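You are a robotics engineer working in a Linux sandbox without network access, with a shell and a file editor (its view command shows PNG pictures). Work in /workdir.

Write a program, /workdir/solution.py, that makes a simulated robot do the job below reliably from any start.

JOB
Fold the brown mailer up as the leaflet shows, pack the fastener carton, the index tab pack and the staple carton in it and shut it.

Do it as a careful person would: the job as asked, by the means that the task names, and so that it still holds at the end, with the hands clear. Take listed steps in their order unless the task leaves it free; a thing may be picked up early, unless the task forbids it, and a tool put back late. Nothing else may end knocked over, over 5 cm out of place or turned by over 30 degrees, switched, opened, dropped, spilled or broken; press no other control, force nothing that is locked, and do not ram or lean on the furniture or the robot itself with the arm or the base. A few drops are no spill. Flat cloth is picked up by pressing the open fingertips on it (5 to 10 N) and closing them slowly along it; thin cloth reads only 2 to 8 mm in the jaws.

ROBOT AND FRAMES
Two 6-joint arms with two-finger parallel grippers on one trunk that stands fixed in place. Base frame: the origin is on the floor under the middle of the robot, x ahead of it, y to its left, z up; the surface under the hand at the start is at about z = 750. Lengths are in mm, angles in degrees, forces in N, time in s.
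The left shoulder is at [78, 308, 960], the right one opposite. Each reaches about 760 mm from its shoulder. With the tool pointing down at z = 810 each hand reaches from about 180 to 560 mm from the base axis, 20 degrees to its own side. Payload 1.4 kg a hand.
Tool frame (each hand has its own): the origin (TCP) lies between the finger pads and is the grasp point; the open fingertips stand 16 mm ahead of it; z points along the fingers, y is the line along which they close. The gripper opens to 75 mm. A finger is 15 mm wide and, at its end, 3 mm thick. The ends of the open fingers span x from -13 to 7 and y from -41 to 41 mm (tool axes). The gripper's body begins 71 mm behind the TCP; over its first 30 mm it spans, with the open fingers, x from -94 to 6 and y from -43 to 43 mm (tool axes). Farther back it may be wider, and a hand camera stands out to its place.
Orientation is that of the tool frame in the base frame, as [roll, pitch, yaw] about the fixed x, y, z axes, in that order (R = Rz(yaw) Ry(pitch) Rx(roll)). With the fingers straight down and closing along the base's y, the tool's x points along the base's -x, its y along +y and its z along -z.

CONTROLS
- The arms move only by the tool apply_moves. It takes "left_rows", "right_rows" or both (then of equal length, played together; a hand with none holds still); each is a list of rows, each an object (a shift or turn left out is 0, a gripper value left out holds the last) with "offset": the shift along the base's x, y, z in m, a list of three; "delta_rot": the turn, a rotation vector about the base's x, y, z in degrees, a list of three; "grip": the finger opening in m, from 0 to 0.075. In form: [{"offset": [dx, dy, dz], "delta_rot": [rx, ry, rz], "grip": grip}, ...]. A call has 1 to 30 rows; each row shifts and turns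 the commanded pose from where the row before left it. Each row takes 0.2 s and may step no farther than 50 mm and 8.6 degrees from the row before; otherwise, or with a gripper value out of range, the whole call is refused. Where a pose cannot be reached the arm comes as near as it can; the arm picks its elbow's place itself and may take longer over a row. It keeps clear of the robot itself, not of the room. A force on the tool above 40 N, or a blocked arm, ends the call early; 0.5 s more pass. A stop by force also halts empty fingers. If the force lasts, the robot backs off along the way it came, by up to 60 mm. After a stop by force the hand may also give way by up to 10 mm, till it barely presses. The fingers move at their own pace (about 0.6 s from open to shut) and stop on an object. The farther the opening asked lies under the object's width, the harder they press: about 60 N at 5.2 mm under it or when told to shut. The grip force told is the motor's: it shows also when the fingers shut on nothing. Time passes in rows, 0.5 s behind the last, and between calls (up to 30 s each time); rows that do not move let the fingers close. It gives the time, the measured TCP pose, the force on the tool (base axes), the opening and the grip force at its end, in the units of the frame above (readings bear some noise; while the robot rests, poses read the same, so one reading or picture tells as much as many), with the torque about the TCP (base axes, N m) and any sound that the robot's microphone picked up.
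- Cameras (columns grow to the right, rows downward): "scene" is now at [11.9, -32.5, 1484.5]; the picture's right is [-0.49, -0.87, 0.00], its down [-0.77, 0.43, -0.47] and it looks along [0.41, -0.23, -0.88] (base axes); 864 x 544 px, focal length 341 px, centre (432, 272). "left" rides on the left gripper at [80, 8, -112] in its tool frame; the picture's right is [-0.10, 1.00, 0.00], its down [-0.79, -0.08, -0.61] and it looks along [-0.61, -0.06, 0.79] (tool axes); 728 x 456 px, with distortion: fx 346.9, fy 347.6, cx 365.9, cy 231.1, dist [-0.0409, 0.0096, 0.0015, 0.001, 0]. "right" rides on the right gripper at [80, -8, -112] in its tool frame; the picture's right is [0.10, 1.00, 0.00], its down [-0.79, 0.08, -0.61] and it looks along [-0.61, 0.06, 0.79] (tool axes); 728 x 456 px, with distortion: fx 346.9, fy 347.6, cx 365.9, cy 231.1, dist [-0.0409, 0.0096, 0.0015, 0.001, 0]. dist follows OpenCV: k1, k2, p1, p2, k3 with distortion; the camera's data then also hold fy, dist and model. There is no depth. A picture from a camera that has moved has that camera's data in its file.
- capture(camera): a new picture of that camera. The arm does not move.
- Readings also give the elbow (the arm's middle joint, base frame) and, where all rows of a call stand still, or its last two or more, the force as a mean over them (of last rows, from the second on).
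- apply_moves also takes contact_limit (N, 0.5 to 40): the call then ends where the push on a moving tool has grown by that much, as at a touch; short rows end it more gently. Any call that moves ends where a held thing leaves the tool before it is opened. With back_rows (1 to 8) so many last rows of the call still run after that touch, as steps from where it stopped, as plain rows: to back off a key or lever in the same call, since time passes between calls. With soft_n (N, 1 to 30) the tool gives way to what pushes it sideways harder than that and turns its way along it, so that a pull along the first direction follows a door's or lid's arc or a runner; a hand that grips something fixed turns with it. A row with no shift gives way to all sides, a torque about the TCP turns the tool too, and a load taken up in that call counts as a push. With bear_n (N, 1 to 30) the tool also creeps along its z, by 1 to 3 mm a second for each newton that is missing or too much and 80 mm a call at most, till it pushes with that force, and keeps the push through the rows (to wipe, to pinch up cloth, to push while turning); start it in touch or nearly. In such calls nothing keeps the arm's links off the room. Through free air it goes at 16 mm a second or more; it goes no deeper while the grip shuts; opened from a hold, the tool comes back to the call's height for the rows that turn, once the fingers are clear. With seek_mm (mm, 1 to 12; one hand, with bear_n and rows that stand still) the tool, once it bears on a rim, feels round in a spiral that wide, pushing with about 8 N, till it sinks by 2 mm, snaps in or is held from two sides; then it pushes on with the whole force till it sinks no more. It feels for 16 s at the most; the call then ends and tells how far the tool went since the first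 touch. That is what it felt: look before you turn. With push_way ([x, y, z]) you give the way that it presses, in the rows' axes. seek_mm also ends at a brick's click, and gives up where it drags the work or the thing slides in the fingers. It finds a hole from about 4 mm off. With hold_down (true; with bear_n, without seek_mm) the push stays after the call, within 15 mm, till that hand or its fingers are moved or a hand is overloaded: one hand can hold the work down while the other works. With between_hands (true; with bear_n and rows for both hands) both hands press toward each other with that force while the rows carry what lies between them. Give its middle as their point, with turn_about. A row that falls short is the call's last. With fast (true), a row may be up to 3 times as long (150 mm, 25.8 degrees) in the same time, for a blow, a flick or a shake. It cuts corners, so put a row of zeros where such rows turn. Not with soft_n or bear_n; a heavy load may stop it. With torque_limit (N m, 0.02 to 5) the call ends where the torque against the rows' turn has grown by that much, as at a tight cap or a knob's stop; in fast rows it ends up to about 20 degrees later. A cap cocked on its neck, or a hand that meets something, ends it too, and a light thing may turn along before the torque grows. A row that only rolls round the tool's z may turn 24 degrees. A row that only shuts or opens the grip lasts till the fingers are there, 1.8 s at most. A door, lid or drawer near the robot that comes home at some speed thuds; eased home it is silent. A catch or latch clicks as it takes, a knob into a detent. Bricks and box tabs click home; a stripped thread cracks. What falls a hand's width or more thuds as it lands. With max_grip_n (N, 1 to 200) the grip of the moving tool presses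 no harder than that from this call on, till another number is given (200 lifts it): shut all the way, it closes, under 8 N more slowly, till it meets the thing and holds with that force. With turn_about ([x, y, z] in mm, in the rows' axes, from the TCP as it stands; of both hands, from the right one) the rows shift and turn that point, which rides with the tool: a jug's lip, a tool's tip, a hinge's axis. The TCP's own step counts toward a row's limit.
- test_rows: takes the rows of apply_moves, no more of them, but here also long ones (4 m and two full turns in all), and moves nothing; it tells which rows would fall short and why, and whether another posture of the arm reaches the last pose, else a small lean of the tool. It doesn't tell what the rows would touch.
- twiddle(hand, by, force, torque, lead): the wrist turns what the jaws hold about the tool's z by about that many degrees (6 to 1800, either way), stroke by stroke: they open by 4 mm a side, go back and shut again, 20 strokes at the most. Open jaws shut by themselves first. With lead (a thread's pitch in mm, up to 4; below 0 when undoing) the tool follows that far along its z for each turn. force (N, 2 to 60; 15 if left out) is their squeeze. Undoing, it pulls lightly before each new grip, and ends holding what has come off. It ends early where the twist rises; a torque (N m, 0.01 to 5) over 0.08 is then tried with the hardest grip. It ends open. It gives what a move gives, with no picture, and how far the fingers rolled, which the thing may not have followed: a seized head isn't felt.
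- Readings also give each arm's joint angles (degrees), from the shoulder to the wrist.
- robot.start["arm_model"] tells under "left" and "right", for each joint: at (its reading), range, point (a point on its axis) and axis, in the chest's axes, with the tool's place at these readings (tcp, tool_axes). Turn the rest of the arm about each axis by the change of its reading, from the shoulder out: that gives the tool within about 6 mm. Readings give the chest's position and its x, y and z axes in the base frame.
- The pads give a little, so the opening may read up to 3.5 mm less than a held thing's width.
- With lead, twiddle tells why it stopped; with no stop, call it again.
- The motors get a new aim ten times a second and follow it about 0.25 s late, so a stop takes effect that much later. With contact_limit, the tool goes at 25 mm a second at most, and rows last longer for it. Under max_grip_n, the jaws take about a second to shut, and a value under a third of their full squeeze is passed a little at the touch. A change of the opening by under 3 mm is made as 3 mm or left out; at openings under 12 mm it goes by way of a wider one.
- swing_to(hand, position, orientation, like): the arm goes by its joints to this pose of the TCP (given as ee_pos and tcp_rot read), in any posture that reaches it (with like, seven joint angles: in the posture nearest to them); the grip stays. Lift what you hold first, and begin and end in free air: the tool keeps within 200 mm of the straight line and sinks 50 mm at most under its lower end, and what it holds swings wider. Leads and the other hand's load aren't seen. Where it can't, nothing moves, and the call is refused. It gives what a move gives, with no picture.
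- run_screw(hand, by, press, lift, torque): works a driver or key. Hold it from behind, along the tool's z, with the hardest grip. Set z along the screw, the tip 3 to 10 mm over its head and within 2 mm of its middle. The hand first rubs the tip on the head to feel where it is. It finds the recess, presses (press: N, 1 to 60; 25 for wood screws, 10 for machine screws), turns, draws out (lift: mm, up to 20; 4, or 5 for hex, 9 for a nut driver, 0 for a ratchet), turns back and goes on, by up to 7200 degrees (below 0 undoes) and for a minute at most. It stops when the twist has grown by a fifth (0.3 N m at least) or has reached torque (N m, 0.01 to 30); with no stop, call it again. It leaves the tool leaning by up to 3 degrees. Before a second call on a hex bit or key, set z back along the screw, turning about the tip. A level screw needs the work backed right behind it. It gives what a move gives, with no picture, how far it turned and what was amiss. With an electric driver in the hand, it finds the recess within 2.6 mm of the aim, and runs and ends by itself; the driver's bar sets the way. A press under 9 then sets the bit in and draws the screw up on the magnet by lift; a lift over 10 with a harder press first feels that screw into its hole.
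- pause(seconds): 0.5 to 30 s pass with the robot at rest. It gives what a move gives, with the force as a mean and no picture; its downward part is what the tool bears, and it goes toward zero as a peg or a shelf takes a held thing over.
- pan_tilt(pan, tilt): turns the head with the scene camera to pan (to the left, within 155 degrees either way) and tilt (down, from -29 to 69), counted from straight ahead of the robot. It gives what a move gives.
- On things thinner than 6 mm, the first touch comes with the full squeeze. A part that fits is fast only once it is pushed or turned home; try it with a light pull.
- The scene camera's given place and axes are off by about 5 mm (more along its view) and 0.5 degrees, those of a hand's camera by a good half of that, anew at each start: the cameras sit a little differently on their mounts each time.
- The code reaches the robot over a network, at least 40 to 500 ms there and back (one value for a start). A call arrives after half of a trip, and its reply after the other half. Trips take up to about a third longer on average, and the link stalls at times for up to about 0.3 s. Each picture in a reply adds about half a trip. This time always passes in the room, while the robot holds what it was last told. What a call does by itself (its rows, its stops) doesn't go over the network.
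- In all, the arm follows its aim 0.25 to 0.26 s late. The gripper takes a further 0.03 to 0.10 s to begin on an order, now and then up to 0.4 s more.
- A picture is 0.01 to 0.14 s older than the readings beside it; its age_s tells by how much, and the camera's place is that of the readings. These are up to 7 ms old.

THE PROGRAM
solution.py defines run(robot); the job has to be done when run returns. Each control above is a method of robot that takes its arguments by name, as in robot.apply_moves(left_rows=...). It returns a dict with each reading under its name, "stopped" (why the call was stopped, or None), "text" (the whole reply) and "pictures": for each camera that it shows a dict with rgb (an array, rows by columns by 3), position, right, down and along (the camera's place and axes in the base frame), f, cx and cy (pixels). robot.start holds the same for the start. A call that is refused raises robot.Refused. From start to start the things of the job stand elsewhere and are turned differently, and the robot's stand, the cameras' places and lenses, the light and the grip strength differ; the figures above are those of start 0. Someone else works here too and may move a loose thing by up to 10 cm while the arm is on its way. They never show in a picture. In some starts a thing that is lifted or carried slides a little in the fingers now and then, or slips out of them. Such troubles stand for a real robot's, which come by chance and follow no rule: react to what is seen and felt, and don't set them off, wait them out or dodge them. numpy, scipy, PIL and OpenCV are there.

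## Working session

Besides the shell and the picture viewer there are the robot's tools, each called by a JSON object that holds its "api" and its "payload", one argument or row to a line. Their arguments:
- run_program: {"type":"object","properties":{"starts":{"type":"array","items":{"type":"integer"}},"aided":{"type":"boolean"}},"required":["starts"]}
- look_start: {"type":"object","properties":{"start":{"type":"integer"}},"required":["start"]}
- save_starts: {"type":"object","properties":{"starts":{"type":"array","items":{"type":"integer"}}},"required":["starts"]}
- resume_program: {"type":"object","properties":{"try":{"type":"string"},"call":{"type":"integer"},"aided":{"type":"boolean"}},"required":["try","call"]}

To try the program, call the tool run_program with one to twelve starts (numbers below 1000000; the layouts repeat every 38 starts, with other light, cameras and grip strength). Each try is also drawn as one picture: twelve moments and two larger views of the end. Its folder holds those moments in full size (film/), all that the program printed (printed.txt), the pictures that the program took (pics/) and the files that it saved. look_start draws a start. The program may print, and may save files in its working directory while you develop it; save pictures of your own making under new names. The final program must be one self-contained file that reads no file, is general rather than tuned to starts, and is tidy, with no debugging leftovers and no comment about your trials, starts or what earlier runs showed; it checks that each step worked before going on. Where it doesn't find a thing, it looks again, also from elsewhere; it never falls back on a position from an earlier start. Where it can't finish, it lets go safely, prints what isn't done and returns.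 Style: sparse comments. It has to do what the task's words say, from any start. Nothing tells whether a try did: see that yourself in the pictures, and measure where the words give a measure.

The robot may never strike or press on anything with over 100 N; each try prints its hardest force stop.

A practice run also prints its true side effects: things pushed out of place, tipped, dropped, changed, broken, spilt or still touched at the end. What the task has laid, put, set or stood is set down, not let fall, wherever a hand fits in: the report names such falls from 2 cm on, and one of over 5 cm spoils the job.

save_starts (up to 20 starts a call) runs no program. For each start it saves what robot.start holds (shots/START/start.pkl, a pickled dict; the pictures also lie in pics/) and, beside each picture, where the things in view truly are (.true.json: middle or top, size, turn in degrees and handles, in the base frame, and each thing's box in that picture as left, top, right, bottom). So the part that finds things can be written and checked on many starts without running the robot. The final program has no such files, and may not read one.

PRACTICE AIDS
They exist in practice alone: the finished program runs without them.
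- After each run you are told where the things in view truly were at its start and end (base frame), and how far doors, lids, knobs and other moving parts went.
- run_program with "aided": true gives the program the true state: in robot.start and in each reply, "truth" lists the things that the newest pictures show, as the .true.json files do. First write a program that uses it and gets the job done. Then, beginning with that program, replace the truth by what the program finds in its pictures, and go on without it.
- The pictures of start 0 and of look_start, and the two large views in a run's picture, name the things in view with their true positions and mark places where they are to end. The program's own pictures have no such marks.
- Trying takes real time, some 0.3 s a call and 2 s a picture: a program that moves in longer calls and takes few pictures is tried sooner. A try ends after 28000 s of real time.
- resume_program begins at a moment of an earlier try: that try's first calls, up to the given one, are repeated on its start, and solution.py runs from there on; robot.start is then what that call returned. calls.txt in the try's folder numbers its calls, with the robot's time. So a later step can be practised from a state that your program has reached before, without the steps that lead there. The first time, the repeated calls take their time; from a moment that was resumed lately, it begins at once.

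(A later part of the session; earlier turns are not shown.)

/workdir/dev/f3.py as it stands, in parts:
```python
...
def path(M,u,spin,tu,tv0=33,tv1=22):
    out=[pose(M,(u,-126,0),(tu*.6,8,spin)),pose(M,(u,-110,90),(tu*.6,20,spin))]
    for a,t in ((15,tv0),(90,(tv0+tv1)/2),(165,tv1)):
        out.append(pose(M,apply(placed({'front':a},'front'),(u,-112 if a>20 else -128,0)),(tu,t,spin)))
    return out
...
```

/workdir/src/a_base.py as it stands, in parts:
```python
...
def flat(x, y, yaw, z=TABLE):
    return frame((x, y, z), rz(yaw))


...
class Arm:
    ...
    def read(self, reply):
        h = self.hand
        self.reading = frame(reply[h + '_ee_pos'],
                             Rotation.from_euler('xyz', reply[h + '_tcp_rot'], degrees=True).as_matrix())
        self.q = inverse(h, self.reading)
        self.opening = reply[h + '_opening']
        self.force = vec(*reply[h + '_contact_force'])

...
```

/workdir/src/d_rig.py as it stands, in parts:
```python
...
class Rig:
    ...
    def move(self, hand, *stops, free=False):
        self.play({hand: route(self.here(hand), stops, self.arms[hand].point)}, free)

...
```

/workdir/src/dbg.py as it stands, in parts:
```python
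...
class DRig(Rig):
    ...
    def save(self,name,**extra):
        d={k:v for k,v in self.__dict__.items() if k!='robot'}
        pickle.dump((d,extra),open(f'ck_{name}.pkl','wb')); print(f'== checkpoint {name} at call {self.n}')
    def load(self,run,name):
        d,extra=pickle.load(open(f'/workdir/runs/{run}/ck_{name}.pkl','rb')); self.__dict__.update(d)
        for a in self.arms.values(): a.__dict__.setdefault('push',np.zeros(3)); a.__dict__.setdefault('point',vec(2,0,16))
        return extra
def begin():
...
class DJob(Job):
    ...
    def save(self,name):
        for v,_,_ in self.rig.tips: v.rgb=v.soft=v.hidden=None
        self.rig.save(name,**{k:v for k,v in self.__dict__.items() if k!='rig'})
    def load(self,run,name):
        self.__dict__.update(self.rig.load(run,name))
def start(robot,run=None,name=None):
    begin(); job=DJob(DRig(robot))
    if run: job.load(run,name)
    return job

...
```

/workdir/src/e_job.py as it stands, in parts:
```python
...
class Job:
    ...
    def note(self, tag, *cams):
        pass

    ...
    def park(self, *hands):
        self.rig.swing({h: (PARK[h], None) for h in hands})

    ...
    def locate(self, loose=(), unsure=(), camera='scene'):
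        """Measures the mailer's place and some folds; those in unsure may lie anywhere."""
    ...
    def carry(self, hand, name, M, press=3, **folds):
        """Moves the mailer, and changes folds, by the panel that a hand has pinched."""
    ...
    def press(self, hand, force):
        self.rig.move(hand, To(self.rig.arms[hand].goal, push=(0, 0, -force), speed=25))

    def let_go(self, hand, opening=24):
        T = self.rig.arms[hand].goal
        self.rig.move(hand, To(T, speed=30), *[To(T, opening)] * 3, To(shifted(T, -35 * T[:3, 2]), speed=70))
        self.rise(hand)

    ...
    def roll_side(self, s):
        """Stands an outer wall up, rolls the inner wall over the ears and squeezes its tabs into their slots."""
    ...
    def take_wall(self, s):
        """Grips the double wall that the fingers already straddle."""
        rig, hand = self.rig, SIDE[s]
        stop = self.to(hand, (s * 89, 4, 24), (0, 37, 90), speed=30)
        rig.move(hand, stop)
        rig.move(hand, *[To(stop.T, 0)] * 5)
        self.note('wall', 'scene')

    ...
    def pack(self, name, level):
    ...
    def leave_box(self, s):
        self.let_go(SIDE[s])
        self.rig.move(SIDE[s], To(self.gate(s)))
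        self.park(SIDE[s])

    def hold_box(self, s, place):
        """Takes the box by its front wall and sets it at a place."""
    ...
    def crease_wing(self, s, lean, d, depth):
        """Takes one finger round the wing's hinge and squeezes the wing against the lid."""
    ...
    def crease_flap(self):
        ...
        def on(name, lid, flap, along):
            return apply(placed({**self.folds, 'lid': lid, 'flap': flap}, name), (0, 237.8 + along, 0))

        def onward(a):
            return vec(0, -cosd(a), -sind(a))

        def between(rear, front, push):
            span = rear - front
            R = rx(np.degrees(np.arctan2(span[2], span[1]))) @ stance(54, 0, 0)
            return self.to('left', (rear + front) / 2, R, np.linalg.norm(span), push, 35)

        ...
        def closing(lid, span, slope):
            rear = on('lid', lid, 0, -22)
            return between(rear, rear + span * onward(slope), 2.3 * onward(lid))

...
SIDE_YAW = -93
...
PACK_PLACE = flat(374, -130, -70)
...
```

```bash
cd /workdir; sed -n 1,380p src/e_job.py
```

```text
from d_rig import *


# ---------------------------------------------------------------- the job

PARK = {'left': leaning('left', (250, 450, 960)), 'right': leaning('right', (250, -450, 960))}
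OTHER = {'left': 'right', 'right': 'left'}
SET_TIME = 8
CLEAR = 100
MIDDLE = vec(2, 0, 16)
PALM = vec(6, 0, -71)


def reach_of(hand, p):
    return np.hypot(p[0] - 60, p[1] - (300 if hand == 'left' else -300))


def at_ease(hand, T):
    q = inverse(hand, T)
    return slack(q) > 10 and q[2] > 54


def lean_for(hand, p, least=0, roll=0):
    """The least lean at which a hand's fingertips get to p with the joints well off their stops."""
    return next((a for a in range(least, 40, 2) if at_ease(hand, leaning(hand, p, a, roll, TIP))), 40)


class Job:
    def __init__(self, rig):
        self.rig = rig
        self.M = np.eye(4)
        self.folds = {}
        self.places = []
        self.colours = {}
        self.home = None

    def note(self, tag, *cams):
        pass

    def to(self, hand, p, pose, grip=None, push=(0, 0, 0), speed=120):
        """A stop for the hand's working point, all in the mailer's frame."""
        R = stance(*pose) if len(pose) == 3 and np.ndim(pose) == 1 else pose
        T = self.M @ frame(vec(*p) - R @ self.rig.arms[hand].point, R)
        return To(T, grip, self.M[:3, :3] @ vec(*push), speed)

    def where(self, hand):
        arm = self.rig.arms[hand]
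        return apply(inv(self.M) @ arm.pose, arm.point)

    def park(self, *hands):
        self.rig.swing({h: (PARK[h], None) for h in hands})

    # ------------------------------------------------------------ finding and placing the blank

    def find_blank(self):
        for pan in (-15, -35, 5):
            self.rig.take(self.rig.call('pan_tilt', pan=pan, tilt=60))
            view = self.rig.look('scene')
            seen, agreed = fit_blank(view, spot_blank(view), (8, 5, 3, 2))
            if agreed > .7:
                X = view.T @ inv(seen)
                return flat(X[0, 3], X[1, 3], yaw_of(X)), view, seen
        raise Trouble('the flat mailer is nowhere to be seen')

    def survey(self):
        """Finds the blank and uses it as a target to calibrate both arms."""
        rig = self.rig
        for _ in range(3):
            M, view, seen = self.find_blank()
            kept = len(rig.sightings), len(rig.tips), len(self.places)
            X = view.told @ inv(seen)
            self.places.append(flat(X[0, 3], X[1, 3], yaw_of(X)))
            for h in HANDS:
                for back, up, lean, roll in ((40, 115, 10, 0), (10, 60, 24, 55), (10, 60, 10, -55), (30, 50, 34, 0)):
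                    p = M[:3, 3] + rz(heading(h, M[:3, 3])) @ vec(-back, 0, up)
                    p[0] = max(p[0], 330)
                    while not at_ease(h, leaning(h, p, lean_for(h, p, lean, roll), roll, TIP)) and reach_of(h, p) > 400:
                        p = p + rz(heading(h, p)) @ vec(-8, 0, 2)
                    rig.swing({h: (leaning(h, p, lean_for(h, p, lean, roll), roll, TIP), 75)})
                    shot = rig.look(h)
                    T, agreed = fit_blank(shot, M, (24, 20, 16, 12, 8, 5, 3, 3), rough=True)
                    if agreed > .6:
                        rig.sightings.append((h, shot.q, T, len(self.places) - 1))
                        rig.tips += [(shot, tip, uv) for tip, uv in find_fingertips(shot, rig.arms[h].opening)]
                        M = rig.calibrate(self.places)
                        self.colours[h] = shot.colour_at(apply(M, BLANK_FACE))
                self.park(h)
            _, again, still = self.find_blank()
            counts = [sum(s[0] == h for s in rig.sightings[kept[0]:]) for h in HANDS]
            self.note(f'survey {counts} {rig.misfit:.2f} {M[:2, 3]} {yaw_of(M):.1f}')
            if min(counts) >= 3 and gap(view.told @ inv(seen), again.told @ inv(still))[0] < 8 and rig.misfit < 2:
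                rig.scene_error = inv(again.told) @ M @ still
                self.M = M
                self.colours['scene'] = again.colour_at(apply(again.T @ inv(still), BLANK_FACE))
                return
            del rig.sightings[kept[0]:], rig.tips[kept[1]:], self.places[kept[2]:]
        raise Trouble('the mailer could not be measured')

    def workplace(self):
        """Where the blank is folded: clear of the goods board and short of the leaflet."""
        view = self.rig.look('scene')
        xs, ys = np.arange(600, 900, 3.), np.arange(-380, -80, 3.)
        top = view.from_above(flat(0, 0, 0), xs, ys)
        card = view.colour_at(apply(self.M, BLANK_FACE))
        white = ((top[..., 2] > 1.15 * card[2]) & (top[..., 2] > .78 * top[..., 0])).mean(0) > .08
        foot = xs[white.argmax()] if white.any() else xs[-1]
        self.note(f'leaflet {foot}')
        return flat(np.clip(foot - 312, 368, 388), -232, WORK_YAW)

    def drag(self, goal):
        """Slides the flat blank with one fingertip of each hand."""
        rig = self.rig
        n = int(max(gap(self.M, goal)[0] / 25, gap(self.M, goal)[1] / 6, 1)) + 1
        way = [blend(self.M, goal, t) for t in np.linspace(0, 1, n + 1)]
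        spots = [(s * u, v, CARD) for s in (1, -1) for u, v in
                 ((70, -95), (70, -30), (70, 30), (70, 90), (60, 160), (50, 265), (115, -85), (115, 85), (110, 188),
                  (130, -35), (130, 35), (205, -30), (205, 30))]
        tracks = np.array([apply(T, spots) for T in way])
        nearest = np.array([T[0, 3] - 60 for T in way])[:, None]
        ease = {h: np.minimum(np.minimum(620 - reach_of(h, tracks.T).T, reach_of(h, tracks.T).T - 230),
                              2 * (tracks[..., 0] - np.maximum(nearest, 250)) + 40).min(0) for h in HANDS}
        apart = tracks[:, :, None] - tracks[:, None]
        score = np.minimum(np.minimum(ease['left'][:, None], ease['right'][None]),
                           np.minimum(np.linalg.norm(apart[0], axis=-1) - 230, apart[..., 1].min(0) - 110))
        chosen = dict(zip(HANDS, np.unravel_index(score.argmax(), score.shape)))
        self.note(f'drag {[spots[k] for k in chosen.values()]} {score.max():.0f}')
        stops = {}
        for h, k in chosen.items():
            track = tracks[:, k]
            rig.arms[h].point = TIP
            lean = max(lean_for(h, p, 8) for p in track)
            poses = [leaning(h, p, lean, 0, TIP) for p in track]
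            pull = [2.7 * unit(d + 1e-6) + (0, 0, -9) for d in np.diff(track, axis=0)]
            stops[h] = ([To(shifted(poses[0], (0, 0, 12))), To(poses[0], speed=25), To(poses[0], push=(0, 0, -9), speed=30)],
                        [To(poses[0], push=pull[0])] + [To(T, push=f, speed=200) for T, f in zip(poses[1:], pull)])
        rig.swing({h: (shifted(s[0][0].T, (0, 0, 50)), 0) for h, s in stops.items()})
        rig.both({h: s[0] for h, s in stops.items()})
        rig.play({h: [To(blend(A.T, B.T, t, rig.arms[h].point), 0, B.push) for A, B in zip(s[1][:1] + s[1], s[1])
                      for t in (.34, .67, 1)] for h, s in stops.items()})
        for _ in range(8):
            short = {h: (apply(a.goal, TIP) - apply(a.pose, TIP)) * (1, 1, 0) for h, a in rig.arms.items()}
            self.note(f'short {list(short.values())}')
            if max(map(np.linalg.norm, short.values())) < 4:
                break
            rig.play({h: [To(a.goal, 0, a.push + .1 * np.clip(short[h], -7, 7))] * 2 for h, a in rig.arms.items()})
        rig.both({h: [To(a.pose, push=(0, 0, -9), speed=30)] for h, a in rig.arms.items()})
        self.rise(*HANDS)
        self.park(*HANDS)

    def place_blank(self):
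        self.survey()
        goal = self.workplace()
        self.home = goal[:2, 3]
        for _ in range(5):
            far, turned = gap(self.M, goal)
            if far < 9 and turned < 3:
                break
            self.drag(goal)
            self.M = self.find_blank()[0]
            self.note(f'dragged {self.M[:2, 3]} {yaw_of(self.M):.1f}')
        else:
            raise Trouble('the blank does not follow the fingers')
        self.survey()

    # ------------------------------------------------------------ hands on the card

    def locate(self, loose=(), unsure=(), camera='scene'):
        """Measures the mailer's place and some folds; those in unsure may lie anywhere."""
        view = self.rig.look(camera)
        view.learn_card(self.colours[camera])
        loose = {'place': 8, **{name: 6 for name in loose}}
        M, folds, support = fit_mailer([view], self.M, self.folds, loose, (8, 6, 4, 3, 2))
        for name in unsure:
            folds[name] = max(range(-40, 125, 3), key=lambda a: Edges(view, M, {**folds, name: a}).score())
            loose[name] = 3
        if unsure:
            M, folds, support = fit_mailer([view], M, folds, loose, (3, 2, 2))
        self.M, self.folds = M, folds
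        self.note(f'located {self.M[:2, 3]} {yaw_of(self.M):.1f} ' + ' '.join(f'{k}={self.folds[k]:.1f}({support[k][0]}/{support[k][1]})' for k in loose if k in PANELS)
                  + f' {np.sum(list(support.values()), 0)}')

    def spot(self, name, u, v, angle=None, z=0):
        """A point of a panel that is folded by an angle, and the way that its inner face looks."""
        T = placed(self.folds if angle is None else {**self.folds, name: angle}, name)
        return apply(T, (u, v, z)), T[:3, 2]

    def aloft(self, hand, T, height):
        """A pose raised till the fingertips are that high, and leant as far as the arm needs."""
        tip = apply(T, TIP)
        T = shifted(T, (0, 0, max(TABLE + height - tip[2], 0)))
        tip, axis = apply(T, TIP), rz(heading(hand, tip)) @ vec(0, -1, 0)
        poses = [frame(tip - R @ TIP, R) for R in (from_rotvec(a * axis) @ T[:3, :3] for a in range(0, 30, 3))]
        return next((P for P in poses if at_ease(hand, P)), poses[-1])

    def rise(self, *hands, height=CLEAR):
        arms = self.rig.arms
        self.rig.both({h: [To(arms[h].goal, speed=40), To(self.aloft(h, arms[h].goal, height))] for h in hands})

    def over(self, hand, stop, height=CLEAR):
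        """Brings a hand through the air to above a stop."""
        if apply(self.rig.arms[hand].goal, TIP)[2] < TABLE + height - 3:
            self.rise(hand, height=height)
        self.rig.swing({hand: (self.aloft(hand, stop.T, height), stop.grip)})

    def hold(self, hand, u, v, pose, force=20):
        """Pins the card to the table with a shut hand."""
        self.rig.arms[hand].point = TIP
        self.over(hand, self.to(hand, (u, v, 0), pose, 0))
        self.rig.move(hand, self.to(hand, (u, v, 22), pose), self.to(hand, (u, v, CARD), pose, speed=25),
                      self.to(hand, (u, v, CARD), pose, push=(0, 0, -force), speed=25))
        self.folds['base'] = 0
        self.note(f'hold {hand}')

    def pinch(self, hand, name, u, v, R, opening=36, depth=25):
        """Takes a panel by its faces, the fingertips at (u, v) of it."""
        rig = self.rig
        rig.arms[hand].point = MIDDLE
        T = placed(self.folds, name)
        p, R = apply(T, (u, v, CARD / 2)), T[:3, :3] @ R
        before = self.to(hand, p - (depth + 12) * R[:, 2], R, opening)
        self.over(hand, before)
        rig.move(hand, before, self.to(hand, p, R, speed=60))
        rig.settle(hand)
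        rig.move(hand, *[self.to(hand, p, R, g, speed=40) for g in (14, 8, 0, 0, 0, 0)])
        self.note(f'pinched {name}')
        if not .5 < rig.arms[hand].opening < 5:
            raise Trouble(f'the {name} is not between the fingers')

    def carry(self, hand, name, M, press=3, **folds):
        """Moves the mailer, and changes folds, by the panel that a hand has pinched."""
        arm = self.rig.arms[hand]
        grasp = inv(self.M @ placed(self.folds, name)) @ arm.goal
        stops = []
        for t in np.linspace(0, 1, 7)[1:]:
            now = {**self.folds, **{k: self.folds.get(k, 0) * (1 - t) + a * t for k, a in folds.items()}}
            stops.append(To(blend(self.M, M, t) @ placed(now, name) @ grasp, push=(0, 0, -press * (not now.get('base'))), speed=60))
        self.rig.move(hand, *stops)
        self.M, self.folds = M, now

    def press(self, hand, force):
        self.rig.move(hand, To(self.rig.arms[hand].goal, push=(0, 0, -force), speed=25))

    def let_go(self, hand, opening=24):
        T = self.rig.arms[hand].goal
        self.rig.move(hand, To(T, speed=30), *[To(T, opening)] * 3, To(shifted(T, -35 * T[:3, 2]), speed=70))
        self.rise(hand)

    def peel(self, hand, name, edge, pose, force, angle):
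        """Raises a panel off the table by the friction of a fingertip that presses on its cut edge."""
        rig, panel, edge, R = self.rig, PANELS[name], vec(*edge, 0), stance(*pose)
        out, lever = panel.out, (edge - panel.pivot) @ panel.out
        rig.arms[hand].point = vec(6, 20 * np.sign(R[:, 1] @ out), 16)
        pin = rig.here(OTHER[hand])

        def braced(share):
            return To(pin.T, push=pin.push + self.M[:3, :3] @ (share * force * out), speed=10)

        def tipped(a):
            return from_rotvec(a * np.cross((0, 0, 1), out)) @ R

        def pressing(a, speed):
            T = panel.fold(a)
            push = T[:3, :3] @ (-force * np.interp(a, (0, 9), (.7, 1)) * out + (0, 0, min(a / 7, 1.4)))
            return self.to(hand, apply(T, edge), tipped(a / 2), push=push, speed=speed)

        self.over(hand, self.to(hand, edge + 8 * out, R, 40))
        for _ in range(3):
            rig.move(hand, self.to(hand, edge + 8 * out + (0, 0, 8), R, speed=90))
            rig.settle(hand)
            rig.move(hand, self.to(hand, edge + 7 * out, R, push=(0, 0, -2), speed=18),
                     self.to(hand, edge, R, push=(0, 0, -2), speed=18))
            rig.both({hand: [self.to(hand, edge, R, push=-.7 * force * out + (0, 0, -2), speed=10)], OTHER[hand]: [braced(.6)]})
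            rig.move(hand, pressing(0, 5), pressing(250 / lever, 6), pressing(600 / lever, 12),
                     *[pressing(a, lever / 4.5) for a in np.linspace(600 / lever, angle, 7)[1:]])
            slid = (edge - apply(inv(panel.fold(angle)), self.where(hand))) @ out
            self.note(f'peeled {slid:.1f}', 'scene')
            rig.both({hand: [To(rig.arms[hand].goal, speed=12)], OTHER[hand]: [braced(0)]})
            rig.move(hand, self.to(hand, edge + 9 * out + (0, 0, 10), tipped(17), speed=50))
            if slid < 1.8 * force:
                return
            force *= 1.12
        raise Trouble('the card does not come off the table')

    def sweep(self, hand, name, u, v, angles, pose, moment, z=0, speed=50):
        """Takes a fingertip round a panel's hinge, pushing on its outer face; pose depends on the angle."""
        lever = (vec(u, v, 0) - PANELS[name].pivot) @ PANELS[name].out
        stops = []
        for a, share in angles:
            p, inward = self.spot(name, u, v, a, z)
            stops.append(self.to(hand, p, pose(a), push=share * moment / lever * inward, speed=speed))
        self.rig.move(hand, *stops)

    def crease(self, hand, name, u, v, start, pose, moment, most=158, last=1, z=0):
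        """Folds a panel nearly flat and holds it there, so that it springs back to about a right angle."""
        self.sweep(hand, name, u, v, [(a, np.interp(a, (most - 30, most), (1, last))) for a in np.linspace(start, most, 12)],
                   pose, moment, z)
        self.folds[name] = most
        self.rig.wait(SET_TIME)
        self.note(f'flat {name}', 'scene')
        self.sweep(hand, name, u, v, [(most - 15, .8), (130, .5), (110, .2), (90, 0), (78, 0)], pose, moment, z)
        self.folds[name] = 93
        self.rise(hand)
        self.note(f'set {name}', 'scene', hand)

    # ------------------------------------------------------------ the steps

    def crease_front_wall(self):
        """Peels the whole front half up about the back wall's crease to get a finger under the front wall."""
        rig, u = self.rig, 52
        self.hold('left', -20, 85, (34, 10, 70), 22)
        self.peel('right', 'base', (u, -126.2), (6, 6, -6), 10, 38)
        self.note('let go', 'scene')

        def pose(a):
            return stance(-14, np.interp(a, (20, 150), (35, 20)), 0)

        rig.move('right', self.to('right', (u, -131, 4), pose(20), speed=30), self.to('right', (u, -116, 4), pose(20), speed=20))
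        self.rise('left', height=40)
        spot, pin = (-35, 35), (26, 7, 80)
        rig.move('left', self.to('left', (*spot, 40), pin), self.to('left', (*spot, 15), pin, speed=40),
                 self.to('left', (*spot, CARD), pin, speed=15), self.to('left', (*spot, CARD), pin, push=(0, 0, -24), speed=25))
        self.folds.update(front=15, back=8)
        self.note('pinned', 'scene')
        self.crease('right', 'front', u, -114, 10, pose, 150, 156, 5)
        self.rise('left')
        self.folds.update({'base': 8, 'left front ear': -25, 'right front ear': -25})

    def crease_front_ear(self, s):
        hand, name = SIDE[s], SIDE[s] + ' front ear'

        def pose(a):
            return stance(-20, 8, np.interp(a, (-50, 165), (0, 55))) if s > 0 else stance(30, 0, 108)

        self.rig.arms[hand].point = MIDDLE
        first = self.to(hand, self.spot(name, s * 130, -95, -62, -4)[0], pose(-62), 0)
        self.over(hand, first)
        self.rig.move(hand, first)
        self.crease(hand, name, s * 130, -95, -45, pose, 55, z=-4)

    def crease_back_ear(self, s):
        """The back wall's crease has kept a slight bend, so a fingertip fits under the ear's far corner."""
        rig, hand, name, v = self.rig, SIDE[s], SIDE[s] + ' back ear', 102

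        def pose(a):
            return stance(-s * np.interp(a, (20, 160), (33, 25)), 13 if s > 0 else 8, 90 if s > 0 else 80)

        rig.arms[hand].point = TIP
        self.over(hand, self.to(hand, (s * 156, v, 0), pose(0), 0))
        rig.move(hand, self.to(hand, (s * 156, v, 12), pose(0), speed=90))
        rig.settle(hand)
        rig.move(hand, self.to(hand, (s * 154, v, 1), pose(0), push=(0, 0, -2), speed=18),
                 self.to(hand, (s * 137, v, 1), pose(0), push=(-1.5 * s, 0, -1), speed=18))
        self.note('wedged')
        self.crease(hand, name, s * 130, v, 10, pose, 55, 165, z=-3)

    def crease_ears(self):
        self.park(*HANDS)
        self.locate(('base', 'back', 'left front ear', 'right front ear'), ('front',))
        self.hold('right', 45, 25, (0, 6, 0), 16)
        self.crease_back_ear(-1)
        self.rise('right')
        self.park(*HANDS)
        self.folds['base'] = self.folds['back']
        self.locate(('base', 'back', 'front'))
        self.pinch('right', 'front', 32, -102, astride(100))
        self.carry('right', 'front', self.M, base=0)
        self.carry('right', 'front', flat(*self.home, EAR_YAW))
        self.press('right', 10)
        self.locate(('back', 'front'))
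        self.crease_front_ear(-1)
        self.let_go('right')
        self.park(*HANDS)
        self.folds['base'] = self.folds['back']
        self.locate(('base', 'back', 'front'))
        self.pinch('left', 'front', -50, -102, astride(60))
        self.carry('left', 'front', self.M, base=0)
        self.carry('left', 'front', flat(*self.home, SIDE_YAW))
        self.press('left', 10)
        self.locate(('back', 'front'))
        self.crease_front_ear(1)
```

```bash
cd /workdir; sed -n 381,710p src/e_job.py; cat solution.py; cat dev/o2
```

```text
        self.crease_back_ear(1)
        self.park('right')

    def raise_back_wall(self):
        """Turns the back wall up by its right ear, grasp after grasp, and keeps hold of it."""
        name = 'right back ear'
        for _ in range(4):
            self.locate(('back', name))
            start = self.folds['back']
            spot = np.interp(start, (10, 35), (110, 117)), np.interp(start, (10, 35), (85, 95))
            p = self.spot(name, *spot)[0] + (0, 0, 25)
            lean = next((a for a in range(-14, 10, 2) if at_ease('right', self.to('right', p, (0, a, 90)).T)), 10)
            lean = max(lean, start - 52)
            self.pinch('right', name, *spot, astride(180 - lean + start), opening=30)
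            goal = min(start + 46 - lean, 92)
            if goal > 88:
                break
            self.carry('right', name, self.M, press=2, back=min(goal, 80))
            self.rig.wait(SET_TIME)
            self.note('raised', 'scene')
            self.carry('right', name, self.M, press=0, back=.63 * self.folds['back'] - 5)
            self.let_go('right')
            self.park('right')
        else:
            raise Trouble('the back wall does not come up')
        self.carry('right', name, self.M, press=2, back=60)
        self.carry('left', 'front', self.M, press=8, front=97)
        self.folds['front'] = 91
        self.let_go('left')
        self.park('left')
        self.carry('right', name, shifted(self.M, (20, 0, 0)), press=5, back=95)
        self.folds['back'] = 92
        self.press('right', 12)
        self.note('raised', 'scene')
        self.locate(('back', 'front'))

    def ease_back_wall(self):
        """Lets the back wall lean out a little, so that the side wall gets past the lid's wing."""
        arm = self.rig.arms['right']
        self.press('right', 6)
        self.folds['lid'] = -1.2
        for _ in range(5):
            self.locate(('back', 'front'))
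            off = 88 - self.folds['back']
            if abs(off) < 1:
                return
            turn = self.M @ PANELS['back'].fold(np.clip(off, -4, 4)) @ inv(self.M)
            self.rig.move('right', To(turn @ arm.goal, push=arm.push, speed=20))

    def roll_side(self, s):
        """Stands an outer wall up, rolls the inner wall over the ears and squeezes its tabs into their slots."""
        rig, hand, holder = self.rig, SIDE[s], SIDE[-s]
        outer, top, inner = (f'{hand} {part}' for part in ('outer', 'top', 'inner'))
        rig.arms[hand].point = TIP
        v = -2

        def finger(p, tu, tv, opening=0, push=(0, 0, 0), speed=50):
            """A stop for the tip of the finger that is nearer to the box's middle."""
            R = stance(-s * tu, tv, 90)
            return self.to(hand, p + (opening / 2 + 1.5) * R[:, 1] * np.sign(s * R[0, 1]), R, opening, push, speed)

        def on_wall(a, rolled, tu, tv, opening, force):
            T = placed({outer: a, top: rolled / 2, inner: rolled / 2}, inner)
            far = np.interp(a, (10, 70), (222, 205)) + np.interp(rolled, (90, 170), (0, 14))
            return finger(apply(T, (s * far, v, -1.5)), tu, tv, opening, force * T[:3, 2], 35)

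        held, before = rig.here(holder), self.where(holder)
        edge = self.M @ frame((-s * 93, 0, 0))
        tilted = edge @ frame(R=ry(-s * 4.5)) @ inv(edge) @ held.T
        self.over(hand, finger(vec(s * 254, v, 0), 33, 10))
        rig.both({hand: [finger(vec(s * 254, v, 14), 33, 10, speed=90)], holder: [To(tilted, push=held.push / 2, speed=15)]})
        rig.settle(hand)
        self.note('tilted', 'scene')
        rig.move(hand, finger(vec(s * 250, v, 4), 33, 10, speed=25), finger(vec(s * 222, v, 4), 33, 10, speed=25))
        rig.move(holder, To(held.T, push=held.push, speed=15))
        self.M = self.M @ frame((self.where(holder) - before) * (1, 1, 0))
        self.note('wedged', 'scene')
        rig.move(hand, *[on_wall(a, min(a, 12), np.interp(a, (0, 90), (33, 24)), np.interp(a, (0, 70), (10, 32)), 0, 1.2)
                         for a in np.linspace(8, 90, 8)])
        self.folds.update({outer: 90, top: 6, inner: 6})
        self.note('upright', 'scene')
        for part in (((30, 24, 0), (45, 24, 20)), ((60, 23, 55), (75, 22, 62)), ((90, 20, 62), (110, 16, 56)), ((130, 8, 46),)):
            rig.move(hand, *[on_wall(90, rolled, tu, 34, opening, np.interp(rolled, (30, 50, 130, 160), (4, 3.3, 3, 0))) for rolled, tu, opening in part])
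            self.folds.update({top: part[-1][0] / 2, inner: part[-1][0] / 2})
            self.note('rolled', 'scene')
        rig.move(hand, finger(vec(s * 56, v, 30), 3, 34, 40, (0, 0, -3), 30), finger(vec(s * 57, v, 12), 0, 34, 38, (0, 0, -2), 30))
        self.note('deep', 'scene')
        clicks = rig.clicks
        rig.move(hand, *[finger(vec(s * (95 - opening - 1.5), v, 12), 0, 34, opening) for opening in (34, 30, 26, 22, 18, 14, 10)])
        self.note('closed', 'scene')
        T = rig.arms[hand].goal
        rig.move(hand, *[To(T, 0)] * 6)
        self.note('squeezed', 'scene')
        rig.move(hand, *[To(T, 18)] * 3)
        u = self.where(hand)[0]
        rig.move(hand, self.to(hand, (u, 16, 20), (0, 42, 90), speed=30), self.to(hand, (u, 16, 8), (0, 42, 90), push=(0, 0, -3), speed=20))
        rig.arms[hand].point = PALM
        self.press(hand, 14)
        self.note(f'pressed {rig.clicks - clicks}', 'scene')
        self.press(hand, 0)
        rig.arms[hand].point = TIP
        self.folds.update({top: 90, inner: 90})

    def take_wall(self, s):
        """Grips the double wall that the fingers already straddle."""
        rig, hand = self.rig, SIDE[s]
        stop = self.to(hand, (s * 89, 4, 24), (0, 37, 90), speed=30)
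        rig.move(hand, stop)
        rig.move(hand, *[To(stop.T, 0)] * 5)
        self.note('wall', 'scene')

    def find_goods(self, name):
        for pan in (-15, 15, 40):
            self.rig.take(self.rig.call('pan_tilt', pan=pan, tilt=60))
            C = find_carton(self.rig.look('scene'), name, TABLE + BOARD, (430, 100), 420)
            if C is not None:
                break
        if pan != -15:
            self.rig.take(self.rig.call('pan_tilt', pan=-15, tilt=60))
        if C is None:
            raise Trouble(f'the {name} is nowhere to be seen')
        return C

    def pick(self, name):
        """Takes a carton across its width with the left hand."""
        rig, arm = self.rig, self.rig.arms['left']
        width = GOODS[name][0][1]
        arm.point = TIP

        def grasp(C):
            for side in range(0, 17, 2):
                for turn in (0, 180, 8, 188, 16, 196):
                    G = C @ frame(R=rz(turn))
                    R = stance(CARTON_LEAN, side * np.sign(G[0, 1]), 0)
                    T = G @ frame(vec(-4, 0, 2.5 + sind(side) * (width / 2 + 9)) - R @ TIP, R)
                    q = inverse('left', shifted(T, (0, 0, 20)))
                    if slack(q) > 8 and q[2] > 40:
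                        return T
            raise Trouble(f'the {name} is out of reach')

        C = self.find_goods(name)
        for _ in range(3):
            T = grasp(C)
            T = frame(T[:3, 3], rz(max(-85 - inverse('left', T)[5], 0)) @ T[:3, :3])
            rig.swing({'left': (self.aloft('left', T @ frame((18, 0, -100)), 90), 75)})
            seen = find_carton(rig.look('left'), name, TABLE + BOARD, C[:2, 3], 150)
            self.note(f'carton {C[:3, 3]} {yaw_of(C):.1f}' + ('' if seen is None else f' {seen[:3, 3]} {yaw_of(seen):.1f}'), 'left')
            if seen is None:
                raise Trouble(f'the {name} is not where it was seen')
            moved, C = np.linalg.norm(seen[:2, 3] - C[:2, 3]), seen
            if moved < 25:
                break
        T = grasp(C)
        rig.move('left', To(shifted(T, (0, 0, 26)), width + 18))
        rig.settle('left')
        rig.move('left', To(T, speed=40), To(shifted(T, (0, 0, -BOARD - 2)), speed=18))
        sunk = apply(T, TIP)[2] - apply(arm.pose, TIP)[2]
        self.note(f'sunk {sunk:.1f}')
        if sunk < -5:
            raise Trouble(f'a finger has come down on the {name}')
        T = shifted(T, (0, 0, 2.5 - sunk))
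        rig.move('left', To(T, speed=20))
        rig.squeeze = 12
        rig.move('left', *[To(T, 0, speed=300)] * 7)
        self.note('gripped', 'left')
        rig.move('left', To(shifted(T, (0, 0, 15)), speed=40), To(self.aloft('left', shifted(T, (-15, max(150 - T[1, 3], 0), 0)), 45)))

    def pack(self, name, level):
        rig, arm = self.rig, self.rig.arms['left']
        width = GOODS[name][0][1]
        self.pick(name)
        self.locate()
        T = self.to('left', (-4, 2, level + 3), (CARTON_LEAN, 3, 0)).T
        above = shifted(T, (0, 0, 105 - level))
        gate = [To(shifted(above, self.M[:3, :3] @ vec(*d))) for d in ((-290, -10, -30), (-190, -25, 0), (-90, -20, 0))]
        rig.move('left', *gate, To(above, speed=90))
        rig.settle('left')
        self.note('over', 'left')
        rig.move('left', To(shifted(T, (0, 0, 12)), speed=70))
        rig.settle('left')
        rig.move('left', To(T, speed=20), To(T, push=(0, 0, -3), speed=20))
        self.note('down', 'scene')
        rig.move('left', To(T, speed=20), *[To(T, width + 8, speed=300)] * 4, To(shifted(T, (0, 0, 25)), speed=50))
        rig.squeeze = 200
        rig.move('left', To(above))
        self.note('packed', 'left')
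        rig.move('left', *gate[::-1])
        self.park('left')

    def gate(self, s):
        """A pose beside the box's front corner, from which a hand gets to the front wall clear of the lid."""
        R = rx(-90) @ astride(90 + s * HOLD_LEAN, -s)
        return self.M @ frame(vec(s * 150, -80, 105) - R @ MIDDLE, R)

    def leave_box(self, s):
        self.let_go(SIDE[s])
        self.rig.move(SIDE[s], To(self.gate(s)))
        self.park(SIDE[s])

    def hold_box(self, s, place):
        """Takes the box by its front wall and sets it at a place."""
        hand = SIDE[s]
        self.rig.swing({hand: (self.gate(s), 30)})
        self.pinch(hand, 'front', s * 52, -102, astride(90 + s * HOLD_LEAN, -s), opening=30)
        self.carry(hand, 'front', place, press=2)
        self.press(hand, 10)
        self.locate(('lid',))

    def crease_wing(self, s, lean, d, depth):
        """Takes one finger round the wing's hinge and squeezes the wing against the lid."""
        rig, hand = self.rig, SIDE[s]
        rig.arms[hand].point = MIDDLE
        L = placed(self.folds, 'lid')
        R = L[:3, :3] @ astride(-90 - s * lean, s)

        def at(a, radius, opening, speed=45):
            p = vec(s * (82 + radius * cosd(a)), 126.6 + d, CARD / 2 + radius * sind(a) - opening / 2)
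            return self.to(hand, apply(L, p), R, opening, speed=speed)

        def squeezing(a):
            radius = np.interp(a, (60, 110, 163), (46, 41, depth / cosd(17)))
            return at(a, radius, radius * sind(a) + np.interp(a, (100, 163), (7, 2.7)) if a > 90 else 50)

        away = shifted(at(-22, 46, 50).T, self.M[:3, :3] @ vec(s * 45, 0, 15))
        rig.swing({hand: (away, 50)})
        rig.move(hand, at(-22, 46, 50, 70))
        rig.settle(hand)
        self.note('behind', 'scene')
        rig.move(hand, *[squeezing(a) for a in np.linspace(-10, 90, 8)])
        self.note('half', 'scene')
        rig.move(hand, *[squeezing(a) for a in np.linspace(100, 163, 7)])
        rig.wait(SET_TIME)
        self.note('squeezed', 'scene')
        rig.move(hand, *[squeezing(a) for a in np.linspace(155, 75, 7)], at(40, 100, 50, 90))
        self.folds[hand + ' wing'] = 97
        self.park(hand)
        self.note('wing', 'scene')

    def crease_flap(self):
        rig = self.rig
        rig.arms['left'].point = MIDDLE

        def at(a, u, opening, speed=50):
            T = placed({**self.folds, 'flap': a, 'lid': np.interp(a, (80, 116), (self.folds['lid'], -12))}, 'flap')
            return self.to('left', apply(T, (u, 268, CARD / 2)), T[:3, :3] @ astride(0, -1), opening, speed=speed)

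        rig.swing({'left': (at(0, -135, 44).T, 44)})
        rig.move('left', at(0, -56, 44, 70))
        rig.settle('left')
        rig.move('left', *[at(0, -56, g) for g in (20, 10, 0, 0, 0, 0)])
        self.note('pinched', 'scene')
        rig.move('left', *[at(a, -56, 0, 40) for a in np.linspace(0, 116, 13)[1:]])
        rig.wait(SET_TIME)
        self.note('bent', 'scene')
        rig.move('left', *[at(a, -56, 0, 40) for a in np.linspace(116, 68, 6)[1:]], *[at(68, -56, 24)] * 3, at(68, -150, 24, 80))
        self.folds['flap'] = 68
        self.note('flap', 'scene')

    def backstop(self):
        """The right hand's way to the back wall, which its shut fingers back up."""
        self.rig.arms['right'].point = TIP
        return [self.to('right', p, (-36, lean, 90), 0, speed=speed) for p, lean, speed in
                (((120, 72, 105), 12, 90), ((55, 74, 60), 6, 90), ((30, 70, 28), 2, 60), ((30, 61, 28), 2, 20))]

    def shut_lid(self):
        """Squeezes the corner of lid and tuck flap, brings the flap in behind the front wall and presses the lid down."""
        rig, turn = self.rig, self.M[:3, :3]
        rig.arms['left'].point = vec(5, 0, 16)
        first, rest = self.folds['lid'], self.folds['flap']

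        def on(name, lid, flap, along):
            return apply(placed({**self.folds, 'lid': lid, 'flap': flap}, name), (0, 237.8 + along, 0))

        def onward(a):
            return vec(0, -cosd(a), -sind(a))

        def between(rear, front, push):
            span = rear - front
            R = rx(np.degrees(np.arctan2(span[2], span[1]))) @ stance(54, 0, 0)
            return self.to('left', (rear + front) / 2, R, np.linalg.norm(span), push, 35)

        def folding(flap, force):
            front = on('flap', first, flap, np.interp(flap, (60, 100), (53, 46)))
            return between(front - 70 * onward(first - 15), front, force * onward(first + flap + 15))

        def corner(lid):
            push = np.interp(lid, (25, 50), (4.5, 3)) * onward(lid + 104) + np.interp(lid, (10, 25), (2.2, 1.6)) * onward(lid + 14)
            return between(on('lid', lid, 114, -30), on('flap', lid, 114, 45), push)

        def closing(lid, span, slope):
            rear = on('lid', lid, 0, -22)
            return between(rear, rear + span * onward(slope), 2.3 * onward(lid))

        above = folding(rest - 20, 0)
        rig.swing({'left': (shifted(above.T, turn @ vec(-100, 0, 10)), 70)})
        rig.move('left', above)
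        rig.settle('left')
        self.note('above', 'scene')
        rig.move('left', folding(rest, 0), *[folding(a, 2.8) for a in np.linspace(rest + 10, 110, 5)])
        self.note('pushed', 'scene')
        added, backstop = 0, None
        for lid in np.arange(65, first, -6)[::-1]:
            if lid > 30 and not backstop:
                backstop = self.backstop()
                rig.swing({'right': (backstop[0].T, 0)})
                rig.move('right', *backstop[1:3])
                rig.settle('right')
                rig.move('right', backstop[3])
            added = rig.follow('left', corner(lid), turn @ onward(lid + 14), added)
            self.note(f'lid {lid} {added:.1f}', 'scene')
        rig.move('left', closing(68, 52, 38), closing(71, 60, 26))
        self.note('tucked', 'scene')
        rig.move('left', *[closing(a, 60, 20) for a in (77, 83, 89)])
        self.note('down', 'scene')
        self.press('left', 5)
        self.note('pressed', 'scene')
        self.press('left', 0)
        self.rise('left', height=130)
        rig.move('right', *backstop[2::-1])
        self.park(*HANDS)
        self.note('shut', 'scene')


WORK_YAW = -52
EAR_YAW = -85
SIDE_YAW = -93
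CARTON_LEAN = 32
PACK_PLACE = flat(374, -130, -70)
HOLD_LEAN = 38
import sys; sys.path.insert(0,'/workdir/src')
from dbg import *
import e_job
def run(robot):
    job=start(robot,'052_start38','wing2'); rig=job.rig; rig.watch=('lid','tuck flap'); job.forces=False; job.errors=True
    job.carry('right','front',flat(395,-105,-82))
    job.leave_box(1)
    job.locate(('lid','flap'))
    job.shut_lid()
    job.folds.update(lid=90,flap=90); job.locate(('lid',))
#!/bin/bash
W=${W:-330} /workdir/dev/o ${1:-60} | sed -E 's/ (F|B|lfe|rfe|lbe|rbe|lo|ro|lt|rt|li|ri)=(89|90)\.[0-9]//g'
```

```bash
cd /workdir; python - <<'E'
import re
s=open('src/e_job.py').read()
s=s.replace("""        def closing(lid, span, slope):
            rear = on('lid', lid, 0, -22)
            return between(rear, rear + span * onward(slope), 2.3 * onward(lid))
""","""        def closing(lid, span, slope):
            rear = on('lid', lid, 0, -30)
            return between(rear, rear + span * onward(slope), 2.6 * onward(lid))
""")
s=s.replace("""        rig.move('left', closing(68, 52, 38), closing(71, 60, 26))
        self.note('tucked', 'scene')
        rig.move('left', *[closing(a, 60, 20) for a in (77, 83, 89)])
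""","""        rig.move('left', closing(66, 45, 38), closing(69, 45, 24), closing(74, 60, 20))
        self.note('tucked', 'scene')
        rig.move('left', *[closing(a, 60, 20) for a in (82, 90)])
""")
s=s.replace("""        self.note('shut', 'scene')

""","""        self.note('shut', 'scene')

    def mark(self, name):
        pass

    def fold_sides(self):
        walls = ('back', 'front', 'right back ear', 'right front ear')
        self.roll_side(-1)
        self.take_wall(-1)
        self.let_go('right')
        self.park('right')
        self.folds['right back ear'] = 95
        self.locate(walls)
        self.carry('left', 'left outer', flat(392, -102, SIDE_YAW))
        self.press('left', 8)
        self.locate(walls)
        self.mark('left')
        self.roll_side(1)
        self.take_wall(1)
        self.let_go('left', 20)
        self.park('left')
        self.carry('right', 'right outer', PACK_PLACE)
        self.let_go('right', 20)
        self.park('right')
        self.locate(('lid',))

    def pack_goods(self):
        level = CARD
        for name, (size, _) in GOODS.items():
            self.pack(name, level)
            level += size[2]

    def crease_lid(self):
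        self.locate(('lid',))
        self.hold_box(-1, flat(395, -105, -108))
        self.crease_wing(1, 60, 60, 36)
        self.leave_box(-1)
        self.locate(('lid',), ('right wing',))
        self.mark('wing1')
        self.hold_box(1, flat(412, -125, -83))
        self.crease_flap()
        self.crease_wing(-1, 76, 47, 33)
        self.locate(('lid', 'flap'), ('left wing',))
        self.carry('right', 'front', flat(395, -105, -82))
        self.leave_box(1)
        self.locate(('lid', 'flap'))

    STEPS = ('place_blank', 'crease_front_wall', 'crease_ears', 'raise_back_wall', 'ease_back_wall', 'fold_sides', 'pack_goods',
             'crease_lid', 'shut_lid')

    def work(self, first=0):
        if not first:
            self.park(*HANDS)
        for step in self.STEPS[first:]:
            getattr(self, step)()
            self.mark(step)

""")
open('src/e_job.py','w').write(s)
s=open('src/dbg.py').read()
s=s.replace("""    def load(self,run,name):
        self.__dict__.update(self.rig.load(run,name))
""","""    def load(self,run,name):
        self.__dict__.update(self.rig.load(run,name))
    def mark(self,name): self.save(name)
""")
open('src/dbg.py','w').write(s)
E
cat > solution.py <<'E'
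import sys; sys.path.insert(0,'/workdir/src')
from dbg import *
import traceback
def run(robot):
    job=start(robot); rig=job.rig
    try: job.work()
    except Exception as e:
        print(traceback.format_exc()[-700:]); job.note('FAILED','scene')
E
```

```text
(no output)
```

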